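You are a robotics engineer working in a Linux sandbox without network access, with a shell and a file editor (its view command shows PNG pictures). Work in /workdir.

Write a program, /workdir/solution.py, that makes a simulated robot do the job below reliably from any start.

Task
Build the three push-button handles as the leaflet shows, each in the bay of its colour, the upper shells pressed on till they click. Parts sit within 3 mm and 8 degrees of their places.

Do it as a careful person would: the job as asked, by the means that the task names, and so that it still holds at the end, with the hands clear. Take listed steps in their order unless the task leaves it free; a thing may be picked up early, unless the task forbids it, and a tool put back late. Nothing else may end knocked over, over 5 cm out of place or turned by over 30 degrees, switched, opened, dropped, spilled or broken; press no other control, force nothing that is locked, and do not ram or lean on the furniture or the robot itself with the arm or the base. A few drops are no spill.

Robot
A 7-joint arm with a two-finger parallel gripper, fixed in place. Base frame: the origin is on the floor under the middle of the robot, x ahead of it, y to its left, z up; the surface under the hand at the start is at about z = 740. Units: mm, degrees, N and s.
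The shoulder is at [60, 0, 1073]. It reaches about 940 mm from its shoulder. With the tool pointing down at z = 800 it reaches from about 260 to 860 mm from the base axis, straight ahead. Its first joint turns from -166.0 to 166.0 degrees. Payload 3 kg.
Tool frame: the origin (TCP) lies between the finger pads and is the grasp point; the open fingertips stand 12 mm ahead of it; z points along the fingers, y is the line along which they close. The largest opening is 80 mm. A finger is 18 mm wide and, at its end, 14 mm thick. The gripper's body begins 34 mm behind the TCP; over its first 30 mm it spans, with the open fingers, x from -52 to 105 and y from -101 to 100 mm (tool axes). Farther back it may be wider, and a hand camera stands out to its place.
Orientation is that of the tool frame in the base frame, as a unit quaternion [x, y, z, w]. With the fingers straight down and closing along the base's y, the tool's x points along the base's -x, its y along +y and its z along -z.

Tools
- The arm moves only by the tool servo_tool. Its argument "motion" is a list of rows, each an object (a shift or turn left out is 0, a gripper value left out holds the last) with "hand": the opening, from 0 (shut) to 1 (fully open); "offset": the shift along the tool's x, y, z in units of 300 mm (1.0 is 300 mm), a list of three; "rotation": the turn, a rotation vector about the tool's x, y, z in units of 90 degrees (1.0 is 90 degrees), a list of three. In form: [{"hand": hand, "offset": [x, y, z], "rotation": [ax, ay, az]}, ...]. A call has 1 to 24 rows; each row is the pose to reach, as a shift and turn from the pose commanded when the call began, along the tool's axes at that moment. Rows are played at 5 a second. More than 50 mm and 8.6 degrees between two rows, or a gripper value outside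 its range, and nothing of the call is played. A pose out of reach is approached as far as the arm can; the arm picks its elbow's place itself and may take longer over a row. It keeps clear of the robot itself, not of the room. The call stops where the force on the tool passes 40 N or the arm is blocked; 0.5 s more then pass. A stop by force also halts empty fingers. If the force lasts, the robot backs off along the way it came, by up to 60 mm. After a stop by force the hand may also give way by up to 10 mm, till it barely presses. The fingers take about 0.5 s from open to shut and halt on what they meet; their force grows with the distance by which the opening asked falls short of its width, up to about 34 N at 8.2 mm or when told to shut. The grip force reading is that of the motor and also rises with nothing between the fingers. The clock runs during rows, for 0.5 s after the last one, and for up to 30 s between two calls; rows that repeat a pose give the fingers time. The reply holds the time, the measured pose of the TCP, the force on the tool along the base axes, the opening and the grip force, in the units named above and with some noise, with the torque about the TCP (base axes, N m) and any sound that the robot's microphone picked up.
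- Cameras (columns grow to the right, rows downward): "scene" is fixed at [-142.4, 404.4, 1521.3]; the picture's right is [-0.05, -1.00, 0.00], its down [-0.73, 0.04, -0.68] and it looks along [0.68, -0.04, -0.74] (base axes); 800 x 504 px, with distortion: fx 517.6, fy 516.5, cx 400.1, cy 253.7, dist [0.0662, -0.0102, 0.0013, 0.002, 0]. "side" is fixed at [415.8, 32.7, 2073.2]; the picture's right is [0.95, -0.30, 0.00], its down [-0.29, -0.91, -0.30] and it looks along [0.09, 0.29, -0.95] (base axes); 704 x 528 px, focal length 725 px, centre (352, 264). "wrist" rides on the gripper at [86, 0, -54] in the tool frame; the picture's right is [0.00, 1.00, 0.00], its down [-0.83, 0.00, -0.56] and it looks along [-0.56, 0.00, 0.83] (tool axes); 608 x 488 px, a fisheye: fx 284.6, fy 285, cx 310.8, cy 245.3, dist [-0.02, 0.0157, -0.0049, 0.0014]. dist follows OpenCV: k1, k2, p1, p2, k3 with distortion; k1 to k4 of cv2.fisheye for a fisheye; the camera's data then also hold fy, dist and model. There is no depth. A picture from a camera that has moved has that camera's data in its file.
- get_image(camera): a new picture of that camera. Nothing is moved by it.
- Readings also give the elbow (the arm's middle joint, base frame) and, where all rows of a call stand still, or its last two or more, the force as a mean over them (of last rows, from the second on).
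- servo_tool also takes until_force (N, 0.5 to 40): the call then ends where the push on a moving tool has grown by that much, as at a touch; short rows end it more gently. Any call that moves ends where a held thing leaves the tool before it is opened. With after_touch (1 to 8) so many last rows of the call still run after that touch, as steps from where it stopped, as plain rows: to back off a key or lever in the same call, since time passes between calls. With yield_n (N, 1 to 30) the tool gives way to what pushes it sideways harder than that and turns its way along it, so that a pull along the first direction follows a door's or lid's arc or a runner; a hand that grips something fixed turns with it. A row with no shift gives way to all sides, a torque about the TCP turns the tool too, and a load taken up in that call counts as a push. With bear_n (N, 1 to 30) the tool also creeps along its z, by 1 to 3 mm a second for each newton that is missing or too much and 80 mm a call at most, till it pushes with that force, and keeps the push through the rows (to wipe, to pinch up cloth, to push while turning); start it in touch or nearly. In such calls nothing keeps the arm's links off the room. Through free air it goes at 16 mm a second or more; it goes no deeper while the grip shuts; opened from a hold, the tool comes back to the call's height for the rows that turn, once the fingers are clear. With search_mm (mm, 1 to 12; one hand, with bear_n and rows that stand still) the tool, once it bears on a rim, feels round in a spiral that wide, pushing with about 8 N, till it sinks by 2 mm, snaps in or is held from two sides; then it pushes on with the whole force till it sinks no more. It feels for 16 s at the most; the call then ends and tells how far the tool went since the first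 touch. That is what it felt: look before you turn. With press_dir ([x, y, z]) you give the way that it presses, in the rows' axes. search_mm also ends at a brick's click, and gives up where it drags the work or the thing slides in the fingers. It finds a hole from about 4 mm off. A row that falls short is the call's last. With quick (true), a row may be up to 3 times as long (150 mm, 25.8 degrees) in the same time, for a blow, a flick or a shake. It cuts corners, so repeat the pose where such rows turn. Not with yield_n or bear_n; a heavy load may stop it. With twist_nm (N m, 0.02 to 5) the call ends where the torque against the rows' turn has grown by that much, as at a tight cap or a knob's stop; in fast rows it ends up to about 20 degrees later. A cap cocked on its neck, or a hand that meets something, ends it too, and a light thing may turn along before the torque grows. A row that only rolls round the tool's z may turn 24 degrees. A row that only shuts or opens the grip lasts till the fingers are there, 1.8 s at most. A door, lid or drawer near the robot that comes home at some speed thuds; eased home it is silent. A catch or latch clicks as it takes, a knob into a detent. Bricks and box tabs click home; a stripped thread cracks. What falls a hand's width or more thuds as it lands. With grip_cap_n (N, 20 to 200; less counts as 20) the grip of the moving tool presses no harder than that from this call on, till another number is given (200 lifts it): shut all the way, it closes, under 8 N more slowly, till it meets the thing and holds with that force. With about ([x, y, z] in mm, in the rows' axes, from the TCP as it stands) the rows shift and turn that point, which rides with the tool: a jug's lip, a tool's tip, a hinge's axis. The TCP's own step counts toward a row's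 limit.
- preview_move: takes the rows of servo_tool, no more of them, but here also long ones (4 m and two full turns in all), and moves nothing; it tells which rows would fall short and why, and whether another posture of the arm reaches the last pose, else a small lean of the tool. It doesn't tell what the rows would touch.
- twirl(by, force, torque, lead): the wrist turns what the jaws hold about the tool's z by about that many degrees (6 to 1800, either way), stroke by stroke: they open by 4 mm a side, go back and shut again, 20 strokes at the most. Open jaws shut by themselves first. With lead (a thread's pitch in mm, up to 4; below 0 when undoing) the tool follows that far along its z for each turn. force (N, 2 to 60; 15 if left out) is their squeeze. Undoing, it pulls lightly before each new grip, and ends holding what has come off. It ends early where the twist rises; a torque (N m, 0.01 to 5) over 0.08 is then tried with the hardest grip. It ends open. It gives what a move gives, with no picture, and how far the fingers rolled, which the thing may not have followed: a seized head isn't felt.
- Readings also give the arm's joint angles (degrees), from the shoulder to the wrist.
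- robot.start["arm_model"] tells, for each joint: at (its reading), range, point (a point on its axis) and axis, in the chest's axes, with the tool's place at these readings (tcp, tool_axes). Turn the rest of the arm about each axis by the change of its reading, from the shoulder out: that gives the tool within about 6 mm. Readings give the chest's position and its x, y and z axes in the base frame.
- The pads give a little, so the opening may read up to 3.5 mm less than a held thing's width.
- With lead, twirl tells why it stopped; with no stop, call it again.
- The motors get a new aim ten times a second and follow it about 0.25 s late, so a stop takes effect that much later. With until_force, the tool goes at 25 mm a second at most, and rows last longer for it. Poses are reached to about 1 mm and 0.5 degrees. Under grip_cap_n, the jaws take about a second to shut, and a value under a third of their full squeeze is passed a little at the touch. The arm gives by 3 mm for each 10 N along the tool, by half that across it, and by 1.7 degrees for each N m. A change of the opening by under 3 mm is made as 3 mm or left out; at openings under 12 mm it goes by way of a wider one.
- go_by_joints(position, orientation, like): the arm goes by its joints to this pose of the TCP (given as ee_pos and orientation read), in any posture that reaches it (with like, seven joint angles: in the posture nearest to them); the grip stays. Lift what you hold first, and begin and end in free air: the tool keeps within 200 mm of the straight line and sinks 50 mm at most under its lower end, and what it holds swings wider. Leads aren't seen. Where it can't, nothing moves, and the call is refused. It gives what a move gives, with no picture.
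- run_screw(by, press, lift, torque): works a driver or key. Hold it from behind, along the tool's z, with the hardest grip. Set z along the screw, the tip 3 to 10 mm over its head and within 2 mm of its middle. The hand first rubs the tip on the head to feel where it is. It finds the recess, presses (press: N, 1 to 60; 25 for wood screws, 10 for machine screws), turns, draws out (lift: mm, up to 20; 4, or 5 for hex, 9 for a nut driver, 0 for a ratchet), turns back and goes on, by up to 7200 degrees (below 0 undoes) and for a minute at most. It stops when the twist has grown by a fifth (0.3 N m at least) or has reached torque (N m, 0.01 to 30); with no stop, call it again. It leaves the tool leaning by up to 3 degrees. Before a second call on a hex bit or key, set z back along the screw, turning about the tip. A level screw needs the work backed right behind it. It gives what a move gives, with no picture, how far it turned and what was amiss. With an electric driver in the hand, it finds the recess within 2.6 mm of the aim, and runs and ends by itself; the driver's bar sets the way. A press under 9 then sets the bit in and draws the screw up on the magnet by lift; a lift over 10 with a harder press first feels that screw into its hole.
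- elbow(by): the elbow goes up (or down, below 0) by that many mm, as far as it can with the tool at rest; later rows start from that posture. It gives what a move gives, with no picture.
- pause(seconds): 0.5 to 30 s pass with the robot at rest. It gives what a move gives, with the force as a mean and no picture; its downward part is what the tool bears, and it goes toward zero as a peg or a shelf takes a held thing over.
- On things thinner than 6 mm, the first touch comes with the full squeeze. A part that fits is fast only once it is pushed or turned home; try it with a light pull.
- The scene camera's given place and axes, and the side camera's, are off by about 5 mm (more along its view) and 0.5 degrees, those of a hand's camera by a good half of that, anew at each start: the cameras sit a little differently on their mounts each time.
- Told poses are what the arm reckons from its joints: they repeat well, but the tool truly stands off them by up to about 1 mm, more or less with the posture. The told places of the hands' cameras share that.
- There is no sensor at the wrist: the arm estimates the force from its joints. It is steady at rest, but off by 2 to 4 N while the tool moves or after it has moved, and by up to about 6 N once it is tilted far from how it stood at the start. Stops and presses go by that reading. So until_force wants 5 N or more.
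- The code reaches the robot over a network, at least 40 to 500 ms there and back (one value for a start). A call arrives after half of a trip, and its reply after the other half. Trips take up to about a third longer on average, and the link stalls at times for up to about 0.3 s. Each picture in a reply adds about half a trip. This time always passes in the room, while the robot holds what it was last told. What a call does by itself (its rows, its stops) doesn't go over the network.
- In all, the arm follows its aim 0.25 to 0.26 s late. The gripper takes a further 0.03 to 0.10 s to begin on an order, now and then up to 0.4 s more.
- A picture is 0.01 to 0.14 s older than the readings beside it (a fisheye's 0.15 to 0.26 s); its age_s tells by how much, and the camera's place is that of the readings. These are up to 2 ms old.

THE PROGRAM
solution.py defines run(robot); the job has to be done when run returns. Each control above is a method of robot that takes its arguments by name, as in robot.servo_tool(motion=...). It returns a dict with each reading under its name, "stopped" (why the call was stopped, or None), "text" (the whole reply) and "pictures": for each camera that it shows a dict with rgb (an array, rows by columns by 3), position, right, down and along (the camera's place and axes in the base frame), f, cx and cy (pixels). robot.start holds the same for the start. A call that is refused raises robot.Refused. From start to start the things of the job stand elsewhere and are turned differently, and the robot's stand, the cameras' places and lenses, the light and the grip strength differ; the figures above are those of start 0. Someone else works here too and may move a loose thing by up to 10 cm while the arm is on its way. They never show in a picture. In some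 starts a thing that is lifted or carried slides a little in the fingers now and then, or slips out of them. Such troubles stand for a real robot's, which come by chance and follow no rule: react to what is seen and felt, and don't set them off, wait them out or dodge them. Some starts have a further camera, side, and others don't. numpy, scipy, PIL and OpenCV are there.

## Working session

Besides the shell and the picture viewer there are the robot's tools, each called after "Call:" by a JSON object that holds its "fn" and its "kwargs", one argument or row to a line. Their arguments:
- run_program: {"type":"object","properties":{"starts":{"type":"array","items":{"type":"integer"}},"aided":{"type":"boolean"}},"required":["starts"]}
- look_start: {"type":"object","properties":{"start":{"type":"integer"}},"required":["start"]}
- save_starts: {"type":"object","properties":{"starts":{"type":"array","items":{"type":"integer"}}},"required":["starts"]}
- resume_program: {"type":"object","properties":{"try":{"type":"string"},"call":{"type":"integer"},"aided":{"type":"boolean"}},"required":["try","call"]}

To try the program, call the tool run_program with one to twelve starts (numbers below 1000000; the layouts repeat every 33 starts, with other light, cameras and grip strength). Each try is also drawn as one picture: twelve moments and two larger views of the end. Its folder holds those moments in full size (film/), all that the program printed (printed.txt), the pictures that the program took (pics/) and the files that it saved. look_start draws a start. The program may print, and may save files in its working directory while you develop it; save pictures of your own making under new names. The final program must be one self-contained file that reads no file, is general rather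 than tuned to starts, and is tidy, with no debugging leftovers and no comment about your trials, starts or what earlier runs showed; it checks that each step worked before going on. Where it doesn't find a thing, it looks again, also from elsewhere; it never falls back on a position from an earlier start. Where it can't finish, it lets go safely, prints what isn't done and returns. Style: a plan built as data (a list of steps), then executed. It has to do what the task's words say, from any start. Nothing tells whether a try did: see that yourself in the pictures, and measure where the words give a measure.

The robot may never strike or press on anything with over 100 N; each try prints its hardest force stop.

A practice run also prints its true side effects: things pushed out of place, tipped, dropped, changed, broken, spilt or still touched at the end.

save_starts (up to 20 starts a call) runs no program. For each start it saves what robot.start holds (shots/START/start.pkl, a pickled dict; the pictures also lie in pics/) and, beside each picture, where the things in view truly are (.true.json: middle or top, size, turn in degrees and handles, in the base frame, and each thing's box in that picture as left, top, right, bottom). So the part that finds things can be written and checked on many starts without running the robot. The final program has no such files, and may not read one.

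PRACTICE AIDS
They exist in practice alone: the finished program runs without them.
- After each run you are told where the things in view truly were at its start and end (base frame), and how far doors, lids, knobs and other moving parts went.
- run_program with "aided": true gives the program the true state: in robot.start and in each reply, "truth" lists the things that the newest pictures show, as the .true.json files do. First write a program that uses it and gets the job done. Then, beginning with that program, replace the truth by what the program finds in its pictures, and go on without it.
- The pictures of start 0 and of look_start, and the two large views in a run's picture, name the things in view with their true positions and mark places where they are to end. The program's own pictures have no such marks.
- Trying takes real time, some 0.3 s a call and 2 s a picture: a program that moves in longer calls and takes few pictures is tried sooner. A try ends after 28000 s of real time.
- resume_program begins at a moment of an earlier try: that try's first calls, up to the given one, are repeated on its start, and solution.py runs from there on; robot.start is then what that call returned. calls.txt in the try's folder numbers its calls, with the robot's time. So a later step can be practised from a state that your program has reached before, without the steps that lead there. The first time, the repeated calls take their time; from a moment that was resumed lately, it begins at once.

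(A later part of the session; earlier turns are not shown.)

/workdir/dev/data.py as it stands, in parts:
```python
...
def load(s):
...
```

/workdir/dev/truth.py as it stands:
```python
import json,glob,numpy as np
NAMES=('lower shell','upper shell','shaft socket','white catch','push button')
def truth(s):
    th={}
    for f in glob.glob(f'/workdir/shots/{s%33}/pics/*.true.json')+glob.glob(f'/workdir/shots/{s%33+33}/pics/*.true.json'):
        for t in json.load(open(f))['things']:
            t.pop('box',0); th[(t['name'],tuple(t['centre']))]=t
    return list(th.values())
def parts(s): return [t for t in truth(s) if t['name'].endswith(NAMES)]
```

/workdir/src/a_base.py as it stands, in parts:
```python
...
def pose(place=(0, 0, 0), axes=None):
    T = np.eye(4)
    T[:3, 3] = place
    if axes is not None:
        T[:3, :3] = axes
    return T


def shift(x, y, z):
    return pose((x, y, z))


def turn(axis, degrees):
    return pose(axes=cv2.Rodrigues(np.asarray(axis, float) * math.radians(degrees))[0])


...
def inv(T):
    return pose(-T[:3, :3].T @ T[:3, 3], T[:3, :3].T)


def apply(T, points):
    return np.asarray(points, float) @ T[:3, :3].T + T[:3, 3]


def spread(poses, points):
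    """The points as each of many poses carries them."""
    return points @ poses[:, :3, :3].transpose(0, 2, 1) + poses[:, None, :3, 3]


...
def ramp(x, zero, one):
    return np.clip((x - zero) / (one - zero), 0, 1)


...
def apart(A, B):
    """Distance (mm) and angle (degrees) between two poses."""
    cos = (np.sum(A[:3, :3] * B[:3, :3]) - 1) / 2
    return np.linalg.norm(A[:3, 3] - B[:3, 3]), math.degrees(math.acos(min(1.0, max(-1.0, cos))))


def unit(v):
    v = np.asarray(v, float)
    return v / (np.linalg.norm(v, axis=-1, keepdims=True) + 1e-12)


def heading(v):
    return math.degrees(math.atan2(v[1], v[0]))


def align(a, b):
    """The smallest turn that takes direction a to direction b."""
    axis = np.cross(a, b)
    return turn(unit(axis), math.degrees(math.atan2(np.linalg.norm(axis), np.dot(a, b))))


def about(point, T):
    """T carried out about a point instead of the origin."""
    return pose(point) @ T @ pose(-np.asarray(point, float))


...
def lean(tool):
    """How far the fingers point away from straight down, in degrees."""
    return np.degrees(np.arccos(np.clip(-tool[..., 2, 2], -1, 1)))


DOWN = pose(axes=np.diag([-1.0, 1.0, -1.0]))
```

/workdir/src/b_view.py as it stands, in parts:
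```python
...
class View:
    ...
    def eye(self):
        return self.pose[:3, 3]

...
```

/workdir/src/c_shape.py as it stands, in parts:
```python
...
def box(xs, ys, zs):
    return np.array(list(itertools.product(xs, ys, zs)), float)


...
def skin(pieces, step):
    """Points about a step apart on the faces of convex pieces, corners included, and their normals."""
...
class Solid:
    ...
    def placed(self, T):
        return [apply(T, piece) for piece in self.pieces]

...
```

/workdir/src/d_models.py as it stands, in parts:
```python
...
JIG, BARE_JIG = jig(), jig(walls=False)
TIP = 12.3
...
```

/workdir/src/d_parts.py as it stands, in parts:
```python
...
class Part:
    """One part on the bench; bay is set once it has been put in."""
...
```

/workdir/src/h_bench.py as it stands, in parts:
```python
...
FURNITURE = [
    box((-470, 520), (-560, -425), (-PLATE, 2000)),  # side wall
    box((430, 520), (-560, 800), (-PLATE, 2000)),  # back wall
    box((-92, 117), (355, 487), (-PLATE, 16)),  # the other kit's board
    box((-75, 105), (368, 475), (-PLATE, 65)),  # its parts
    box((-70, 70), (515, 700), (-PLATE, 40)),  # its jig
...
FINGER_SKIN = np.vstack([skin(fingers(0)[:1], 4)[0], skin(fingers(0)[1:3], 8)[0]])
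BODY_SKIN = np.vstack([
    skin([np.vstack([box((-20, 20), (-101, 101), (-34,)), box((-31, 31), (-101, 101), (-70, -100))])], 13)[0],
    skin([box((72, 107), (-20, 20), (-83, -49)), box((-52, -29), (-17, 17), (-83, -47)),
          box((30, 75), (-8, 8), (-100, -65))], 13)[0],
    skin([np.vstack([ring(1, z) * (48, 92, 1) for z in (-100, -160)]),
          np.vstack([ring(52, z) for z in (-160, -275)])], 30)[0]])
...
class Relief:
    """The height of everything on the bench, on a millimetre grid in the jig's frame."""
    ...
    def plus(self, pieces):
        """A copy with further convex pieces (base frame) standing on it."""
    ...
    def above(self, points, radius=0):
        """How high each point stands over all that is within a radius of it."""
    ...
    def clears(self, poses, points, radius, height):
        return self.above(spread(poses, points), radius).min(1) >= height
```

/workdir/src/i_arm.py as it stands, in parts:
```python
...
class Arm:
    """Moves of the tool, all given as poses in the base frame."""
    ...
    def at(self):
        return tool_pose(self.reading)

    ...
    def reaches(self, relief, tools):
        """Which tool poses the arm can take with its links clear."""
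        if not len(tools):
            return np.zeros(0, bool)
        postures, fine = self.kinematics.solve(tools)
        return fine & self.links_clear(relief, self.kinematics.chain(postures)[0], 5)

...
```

```bash
cd /workdir && ls runs start0/pics && python3 - <<'E'
import sys; sys.path.insert(0,'dev')
from truth import *
for t in truth(0): print(t)
E
```

```text
runs:
003_start4
004_start4
005_start4
006_start16
007_start16
008_start26
008_start3
008_start5
008_start7
009_start38

start0/pics:
000_scene.json
000_scene.png
000_side.json
000_side.png
000_wrist.json
000_wrist.png
{'name': 'red lower shell', 'centre': [454.0, 350.0, 747.0], 'size': [34.0, 85.0, 15.0], 'yaw': 175.0, 'tilt': 0, 'foot_top_z': [740.0, 755.0]}
{'name': 'metal shaft socket', 'centre': [473.0, 581.0, 754.0], 'size': [18.0, 36.0, 18.0], 'yaw': -99.0, 'tilt': 19, 'foot_top_z': [739.0, 769.0]}
{'name': 'white catch', 'centre': [550.0, 578.0, 749.0], 'size': [16.0, 22.0, 19.0], 'yaw': 93.0, 'tilt': 0, 'foot_top_z': [740.0, 759.0]}
{'name': 'black push button', 'centre': [569.0, 248.0, 750.0], 'size': [19.0, 19.0, 20.0], 'yaw': -113.0, 'tilt': 0, 'foot_top_z': [740.0, 760.0]}
{'name': 'yellow lower shell', 'centre': [350.0, 384.0, 747.0], 'size': [34.0, 85.0, 15.0], 'yaw': 137.0, 'tilt': 0, 'foot_top_z': [740.0, 755.0]}
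{'name': 'metal shaft socket', 'centre': [630.0, 174.0, 748.0], 'size': [18.0, 36.0, 18.0], 'yaw': 5.0, 'tilt': 6, 'foot_top_z': [737.0, 759.0]}
{'name': 'white catch', 'centre': [782.0, 217.0, 749.0], 'size': [16.0, 22.0, 19.0], 'yaw': 107.0, 'tilt': 0, 'foot_top_z': [740.0, 759.0]}
{'name': 'black push button', 'centre': [697.0, 489.0, 750.0], 'size': [19.0, 19.0, 20.0], 'yaw': 101.0, 'tilt': 0, 'foot_top_z': [740.0, 760.0]}
{'name': 'teal lower shell', 'centre': [264.0, 642.0, 756.0], 'size': [34.0, 85.0, 15.0], 'yaw': 118.0, 'tilt': 0, 'foot_top_z': [749.0, 764.0]}
{'name': 'metal shaft socket', 'centre': [801.0, 366.0, 748.0], 'size': [18.0, 36.0, 18.0], 'yaw': -150.0, 'tilt': 6, 'foot_top_z': [737.0, 759.0]}
{'name': 'white catch', 'centre': [634.0, 504.0, 749.0], 'size': [16.0, 22.0, 19.0], 'yaw': 52.0, 'tilt': 0, 'foot_top_z': [740.0, 759.0]}
{'name': 'black push button', 'centre': [498.0, 478.0, 758.0], 'size': [19.0, 19.0, 20.0], 'yaw': -4.0, 'tilt': 0, 'foot_top_z': [748.0, 768.0]}
{'name': 'red upper shell', 'centre': [385.0, 631.0, 758.0], 'size': [34.0, 78.0, 18.0], 'yaw': -137.0, 'tilt': 0, 'foot_top_z': [749.0, 767.0]}
{'name': 'yellow upper shell', 'centre': [216.0, 477.0, 749.0], 'size': [34.0, 78.0, 18.0], 'yaw': -131.0, 'tilt': 0, 'foot_top_z': [740.0, 758.0]}
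{'name': 'teal upper shell', 'centre': [520.0, 652.0, 753.0], 'size': [34.0, 78.0, 18.0], 'yaw': 133.0, 'tilt': 21, 'foot_top_z': [738.0, 768.0]}
{'name': 'button board', 'centre': [665.0, 325.0, 749.0], 'size': [160.0, 220.0, 19.0], 'yaw': -45.0, 'tilt': 0, 'foot_top_z': [740.0, 759.0]}
```

View /workdir/start0/pics/000_scene.png

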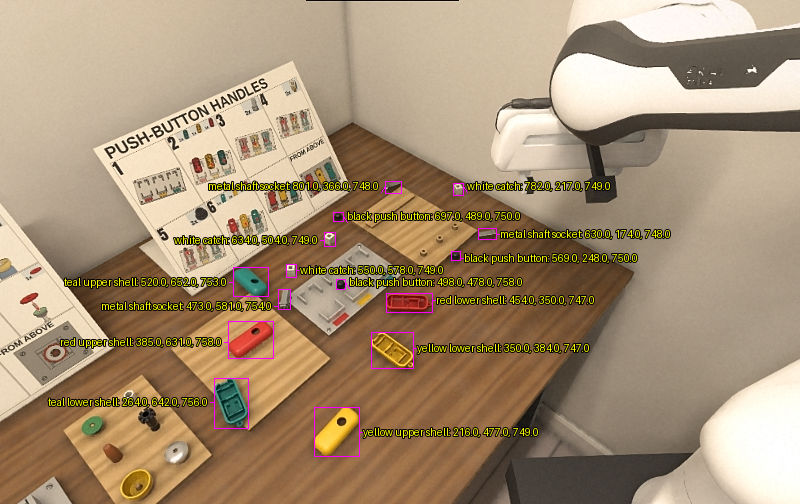

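View /workdir/shots/3/pics/000_wrist.png

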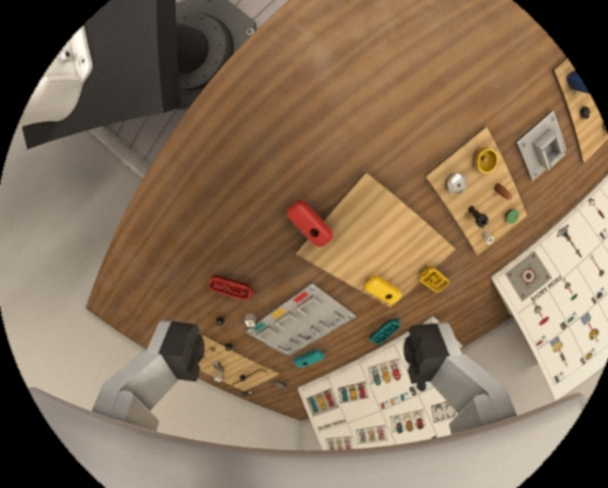

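```bash
cd /workdir && df -h . | tail -1 && du -sh runs/* | tail -3 && ls runs/008_start3 runs/008_start3/pics | head -20 && cat runs/008_start3/calls.txt | head -5 && python3 - <<'E'
import pickle,glob
J,st,log=pickle.load(open('runs/008_start3/log.pkl','rb'))
print(log[0][1]['text']); print(log[0][1].keys()); print(st['arm_model']['range']); print({k:v for k,v in log[0][2].items() if k!='rgb'})
E
cat > src/k_grip.py <<'E'

# ---------------------------------------------------------------- ways to hold a part

FACES = {  # the closing axis, the box between two faces, and the area of them that makes a firm hold
    "lower": [(Y, box((-28, 28), (-17, 17), (7.5, 15)), 135)],
    "upper": [(Y, box((-28, 28), (-17, 17), (0, 7.5)), 125)],
    "socket": [(Y, box((-10, 18), (-6, 6), (-6, 6)), 105), (X, box((-18, 18), (-6, 6), (-6, 6)), 130)],
    "catch": [(Y, box((-8, 8), (-8, 8), (0, 19)), 105), (Z, box((-8, 8), (-8, 8), (0, 19)), 105),
              (X, box((-8, 8), (-8, 8), (12, 19)), 125), (X, box((-13.4, 8), (-2.8, 2.8), (0, 11.7)), 80)],
    "button": [(Y, box((-2, 2), (-7, 7), (10.5, 18.5)), 28), (Y, box((-2, 2), (-9.5, 9.5), (8, 10.5)), 28)]}
SLANTS = [turn(X, a) @ turn(Z, b) for a in (0, -12, 12, -24, 24) for b in (0, -15, 15, -30, 30)][1:]
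FINGER_TIP = box((-9, 9), (0, 14), (TIP,))


class Pinches:
    """The tool poses, in a part's frame, at which the pads hold it; with the width held and each one's worth."""

    def __init__(self, kind):
        found = []
        for axis, slab, enough in FACES[kind.name]:
            low, high = slab.min(0), slab.max(0)
            middle, width = (low + high) / 2, (high - low) @ axis
            patch = box(*[[m] if k else np.arange(a + 0.25, b, 0.5) for a, b, m, k in zip(low, high, middle, axis)])
            wider = kind.skin[np.abs((kind.skin - middle) @ axis) > width / 2 + 0.6] if not kind.is_shell else patch[:0]
            for sign, pitch in itertools.product((1,) if kind.is_round else (1, -1), range(0, 360, 10)):
                T = pose(middle) @ align(Y, axis) @ turn(Z, 90 - 90 * sign) @ turn(Y, pitch)
                face, ledge, body = (apply(inv(T), p) for p in (patch, wider, kind.shape.corners))
                xs = np.arange(-24, 25, 6) if kind.is_shell else np.arange(-12, 13, 3)
                zs = np.arange(math.floor(face[:, 2].min()) - TIP + 3, face[:, 2].max() - TIP + 8)
                across, along = self.under(face, xs, zs, 0)
                area = across @ along.T / 4
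                centre = (across * face[:, 0]) @ along.T / (4 * area + 1e-9)
                off = np.abs(centre - apply(inv(T), kind.shape.middle)[0]) + np.abs(centre - xs[:, None])
                worth = np.minimum(area / enough, 1) - 0.008 * off
                across, along = self.under(ledge, xs, zs, 1.0)
                fine = (worth > 0.2) & (across @ along.T == 0) & (body[:, 2].min() - zs > -30)
                found += [(T @ shift(xs[i], 0, zs[j]), width, worth[i, j]) for i, j in np.argwhere(fine)]
        self.poses, self.widths, self.worth = map(np.array, zip(*found))

    @staticmethod
    def under(points, xs, zs, margin):
        """Which points lie within the pad's width and within its length, for each shift of the tool."""
        x, z = points[:, 0] - xs[:, None], points[:, 2] - zs[:, None]
        return 1.0 * (np.abs(x) < 9 + margin), 1.0 * ((z < TIP + margin) & (z > -6.5 - margin))


PINCHES = {name: Pinches(kind) for name, kind in KINDS.items()}


def alike(kind, T):
    """All the poses in which a part looks as it does at T."""
    if kind.is_round:
        T = T @ turn(Z, heading(T[2, :3]) if abs(T[2, 2]) < 0.999 else 0)
        return np.array([T @ turn(Z, spin) for spin in range(0, 360, 15)])
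    return np.array([T @ turn(X, roll) for roll in range(0, 360 if kind.name == "socket" else 1, 90)])


def breadth(kind, holds):
    """The opening that just lets the whole part through, for tool poses in its frame."""
    y = kind.shape.corners @ holds[:, :3, 1].T - np.einsum("ni,ni->n", holds[:, :3, 3], holds[:, :3, 1])
    return 2 * np.abs(y).max(0)


def way_out(tools):
    """The most upward direction in which the open fingers slide off a part."""
    y = tools[..., :3, 1]
    return unit(Z - y * y[..., 2:])


def fingers_above(relief, tools, gaps, points, radius):
    """How high both fingers stand over everything, for each tool pose with its own opening."""
    out = (tools[:, :3, 1] * gaps[:, None] / 2)[:, None]
    return np.minimum(relief.above(spread(tools, points) + out, radius).min(1),
                      relief.above(spread(tools, points * (1, -1, 1)) - out, radius).min(1))


def room(arm, relief, tools, shut, opened):
    """From 0 to 1, how much room the arm and the hand have at each pose; -inf where they have none."""
    shut, opened = np.broadcast_to(shut, len(tools)), np.broadcast_to(opened, len(tools))
    live = np.flatnonzero((lean(tools) < 85) & (np.abs(tools[:, 2, 1]) < 0.65) & (opened <= 80))
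    live = live[fingers_above(relief, tools[live], opened[live], FINGER_TIP, 1) > 0.6]
    keys = np.round(np.c_[tools[live, :3, 1:3].reshape(-1, 6) * 20, tools[live, :3, 3] / 25])
    _, first, group = np.unique(keys, axis=0, return_index=True, return_inverse=True)
    live = live[arm.reaches(relief, tools[live[first]])[group.ravel()]]
    scores = np.full(len(tools), -np.inf)
    for batch in np.array_split(live, len(live) // 500 + 1):
        batch = batch[relief.clears(tools[batch], BODY_SKIN, 4, 3)]
        T, gaps = tools[batch], opened[batch]
        low = np.minimum(*(fingers_above(relief, T, g, FINGER_SKIN, 1) for g in (shut[batch], gaps)))
        higher = T.copy()
        higher[:, :3, 3] += 12 * way_out(T)
        low = np.minimum(low, fingers_above(relief, higher, gaps, FINGER_SKIN, 1))
        score = 0.3 * ramp(low, 0.6, 1.8) + 0.2 * relief.clears(T, BODY_SKIN, 12, 8)
        score += sum(0.25 * (fingers_above(relief, T, gaps, FINGER_SKIN, radius) > 0.6) for radius in (2, 4))
        scores[batch] = np.where(low > 0.6, score, -np.inf)
    return scores - 0.012 * lean(tools)


def seatings(arm, relief, kind, seat, holds, widths):
    """For each way of holding a part, the best of the like poses of its seat and how well the hand fits there."""
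    seats = alike(kind, seat)[::2 if kind.is_round else 1]
    tools = (seats[:, None] @ holds).reshape(-1, 4, 4)
    widths, opened = (np.tile(w, len(seats)) for w in (widths, breadth(kind, holds) + 4))
    scores = (room(arm, relief, tools, widths, opened) - 0.1 * np.abs(tools[:, :3, 0] @ seat[:3, 1])).reshape(len(seats), -1)
    return seats[scores.argmax(0)], scores.max(0)


def layings(kind, holds):
    """For each way of holding a part, the tool's best pose over a bare top for letting it go, and its merit.

    The more upright the part comes to lie, the better.
    """
    rests = np.concatenate([rest @ alike(kind, np.eye(4)) for rest in kind.rests])[:, 2, :3]
    overturned = np.where(kind.name == "socket", np.abs(rests[:, 0]), np.arccos(np.clip(rests[:, 2], -1, 1)) / (np.pi / 2))
    settles = {"lower": 70, "upper": 70, "socket": 45, "catch": 28, "button": 24}[kind.name]
    best, tools = np.full(len(holds), -np.inf), np.tile(np.eye(4), (len(holds), 1, 1))
    for pitch in range(-80, 81, 5):
        tool = turn(Y, pitch) @ DOWN
        ups = holds[:, :3, :3] @ tool[2, :3]
        height = np.einsum("ni,ni->n", holds[:, :3, 3], ups) - (kind.shape.corners @ ups.T).min(0)
        angles = np.degrees(np.arccos(np.clip(ups @ rests.T, -1, 1)))
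        merit = np.where(angles < settles, -6 * overturned - angles / 15, -np.inf).max(1) - 0.01 * abs(pitch)
        hand = min(apply(tool, FINGER_TIP)[:, 2].min() - 0.7, apply(tool, BODY_SKIN)[:, 2].min() - 4)
        better = (height + hand > 0) & (merit > best)
        best[better], tools[better] = merit[better], tool
        tools[better, 2, 3] = height[better]
    return tools, best


class Grasp:
    """A tool pose for taking a part, with the opening before and the width after; direct: it can go to its seat so."""

    def __init__(self, tool, hold, opening, width, direct, firm):
        self.tool, self.hold, self.opening, self.width, self.direct, self.firm = tool, hold, opening, width, direct, firm


def choose_grasp(arm, relief, part, seat):
    """The best way to take a part for its seat or, failing that, for laying it down elsewhere; None if there is none."""
    kind, pinches = part.kind, PINCHES[part.kind.name]
    poses = alike(kind, part.pose)
    for firm in (True, False):
        holds, widths, worth = pinches.poses, pinches.widths, pinches.worth
        if not firm:
            some = np.flatnonzero(worth > 0.45)[::5]
            holds = np.concatenate([holds[some] @ about((0, 0, 7), slant) for slant in SLANTS])
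            widths = np.tile(widths[some], len(SLANTS))
            worth = np.concatenate([worth[some] - apart(slant, np.eye(4))[1] / 40 for slant in SLANTS])
        tools = (poses[:, None] @ holds).reshape(-1, 4, 4)
        which = np.tile(np.arange(len(holds)), len(poses))
        wide = breadth(kind, holds)[which]
        opening = np.maximum(wide + 4, widths[which] + 10)
        score = room(arm, relief, tools, widths[which], opening)
        if score.max() < 0.5:
            tight = room(arm, relief, tools, widths[which], wide + 4) - 0.3
            opening, score = np.where(tight > score, wide + 4, opening), np.maximum(score, tight)
        score += 3 * worth[which] + 0.15 * np.einsum("nij,ij->n", tools[:, :3, :3], arm.at[:3, :3])
        usable = np.unique(which[np.isfinite(score)])
        for direct in (True, False)[0 if firm and seat is not None else 1:] if len(usable) else ():
            after = np.full(len(holds), -np.inf)
            if direct:
                after[usable] = seatings(arm, relief, kind, seat, holds[usable], widths[usable])[1]
                after[worth < 0.42] = -np.inf
            else:
                after[usable] = layings(kind, holds[usable])[1]
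            total = score + after[which]
            best = total.argmax()
            if np.isfinite(total[best]):
                return Grasp(tools[best], holds[which[best]], opening[best], widths[which[best]], direct, firm)
    return None
E
cat > dev/t13.py <<'E'
from lib import *
t0=time.time()
for k,p in PINCHES.items(): print(k,len(p.poses))
J,st,log=pickle.load(open('/workdir/runs/008_start3/log.pkl','rb'))
class R: start=st
arm=Arm(R)
ground=Relief(J).plus([apply(J,p) for p in FURNITURE]+JIG.placed(J))
base=J@shift(0,62,0)
for name,kind in KINDS.items():
    seated=[q for n in list(KINDS)[:list(KINDS).index(name)] for y in (0,-62) for q in KINDS[n].shape.placed(base@shift(0,y,0)@KINDS[n].seat)]
    rel=ground.plus(seated)
    for rest in kind.rests:
        part=Part(kind,None,J@shift(-180,20,-8)@turn(Z,40)@rest); t0=time.time()
        g=choose_grasp(arm,rel,part,base@kind.seat)
        if g is None: print(name,'none'); continue
        i=np.abs(PINCHES[name].poses-g.hold).sum((1,2)).argmin()
        s=f'{name} tilt {np.degrees(np.arccos(rest[2,2])):.0f} {time.time()-t0:.1f}s direct {g.direct} firm {g.firm} w {g.width} open {g.opening:.0f} worth {PINCHES[name].worth[i]:.2f} lean {lean(g.tool):.0f} tip {apply(g.hold,(0,0,TIP))}'
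        if g.direct: s+=' seatlean %.0f'%lean(seatings(arm,rel,kind,base@kind.seat,g.hold[None],np.array([g.width]))[0][0]@g.hold)
        else:
            T,m=layings(kind,g.hold[None]); s+=' lay lean %.0f tilt %.0f'%(lean(T[0]),np.degrees(np.arccos((T[0]@inv(g.hold))[2,2])))
        print(s)
E
export OMP_NUM_THREADS=1 OPENBLAS_NUM_THREADS=1; cd dev && time python3 t13.py
```

```text
/dev/vda        252G  1.9G   80G   3% /
37M	runs/008_start5
37M	runs/008_start7
27M	runs/009_start38
runs/008_start3:
calls.txt
film
film.png
log.pkl
pics
printed.txt
solution.py

runs/008_start3/pics:
000_scene.json
000_scene.png
000_side.json
000_side.png
000_wrist.json
000_wrist.png
004_wrist.json
004_wrist.png
008_wrist.json
008_wrist.png
1 4.9 s go_by_joints
2 6.0 s pause
3 6.2 s get_image
4 10.5 s go_by_joints
5 11.6 s pause
time_s: 6.0
ee_pos: [589.1, 401.0, 910.2]
orientation: [-0.375, 0.927, 0.0, 0.0]
wrist_force: [0.2, 1.4, 0.4]
mean force: [0.25, 1.6, 0.34]
moment: [-0.31, 0.08, -0.05]
finger_gap: 80.1
gripper_force: 0.2
joint angles: [37.2, 30.2, -0.1, 100.3, 0.0, 49.4, -6.9]
elbow: [243.1, 139.1, 1304.1]
chest position: [0.0, -0.1, 1072.9]
chest axes: [[1.0, 0.0, 0.0], [0.0, 1.0, 0.0], [0.0, 0.0, 1.0]]
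dict_keys(['stopped', 'text', 'time_s', 'ee_pos', 'orientation', 'wrist_force', 'mean force', 'moment', 'finger_gap', 'gripper_force', 'joint angles', 'elbow', 'chest position', 'chest axes'])
[[-164.0, 164.0], [-99.0, 99.0], [-164.0, 164.0], [6.0, 174.0], [-164.0, 164.0], [-33.0, 179.0], [-209.0, 119.0]]
{'position': array([526.6, 341.1, 965. ]), 'right': array([-0.6953,  0.7188,  0.0008]), 'down': array([0.5943, 0.5742, 0.5631]), 'along': array([ 0.4042,  0.392 , -0.8264]), 'f': 284.6, 'cx': 310.8, 'cy': 245.3, 'fy': 285.0, 'dist': array([-0.02  ,  0.0157, -0.0049,  0.0014]), 'model': 'fisheye', 'age_s': 0.205}
lower 8058
socket 18669
catch 37768
button 1943
upper 8720
lower tilt 0 0.5s direct True firm True w 34.0 open 44 worth 0.97 lean 0 tip [0.   0.   7.25] seatlean 0
lower tilt 180 0.1s direct False firm True w 34.0 open 44 worth 0.25 lean 30 tip [-1.    0.    9.52] lay lean 80 tilt 70
lower none
lower none
socket tilt 6 0.7s direct True firm True w 12.0 open 22 worth 0.85 lean 6 tip [1. 0. 1.] seatlean 0
socket tilt 90 0.5s direct False firm True w 12.0 open 22 worth 0.95 lean 50 tip [ 8.87  0.   -1.14] lay lean 30 tilt 10
socket tilt 90 2.6s direct False firm True w 12.0 open 22 worth 0.93 lean 60 tip [ 5.6  -0.   -3.23] lay lean 30 tilt 0
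catch tilt 0 0.6s direct True firm True w 16.0 open 26 worth 0.82 lean 0 tip [-0.   0.  13.5] seatlean 0
catch tilt 90 0.4s direct False firm True w 16.0 open 31 worth 0.35 lean 50 tip [-0.    2.94 14.34] lay lean 35 tilt 5
catch tilt 90 0.4s direct False firm True w 16.0 open 31 worth 0.35 lean 50 tip [ 0.   -2.94 14.34] lay lean 35 tilt 5
catch tilt 90 0.6s direct False firm True w 16.0 open 26 worth 0.97 lean 50 tip [-3.31  0.    4.11] lay lean 30 tilt 10
catch tilt 180 0.6s direct False firm True w 16.0 open 26 worth 0.97 lean 30 tip [ 0.5  -0.   10.37] lay lean 50 tilt 100
button tilt 0 2.1s direct True firm True w 14.0 open 24 worth 1.00 lean 0 tip [ 0.   0.  11.5] seatlean 0
button tilt 47 0.6s direct True firm True w 14.0 open 24 worth 1.00 lean 47 tip [ 0.   0.  11.5] seatlean 0
button tilt 107 0.1s direct False firm True w 14.0 open 24 worth 0.92 lean 17 tip [ 2.   0.  20.5] lay lean 30 tilt 60
button tilt 180 1.3s direct False firm True w 19.0 open 29 worth 0.36 lean 20 tip [-0.68  0.   11.13] lay lean 50 tilt 110
upper tilt 0 0.3s direct True firm True w 34.0 open 44 worth 0.94 lean 0 tip [0.   0.   0.75] seatlean 0
upper tilt 180 0.3s direct False firm True w 34.0 open 44 worth 0.90 lean 30 tip [-11.39   0.     8.02] lay lean 80 tilt 70
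upper none
upper none
real	0m14.024s
user	0m12.925s
sys	0m0.996s
```

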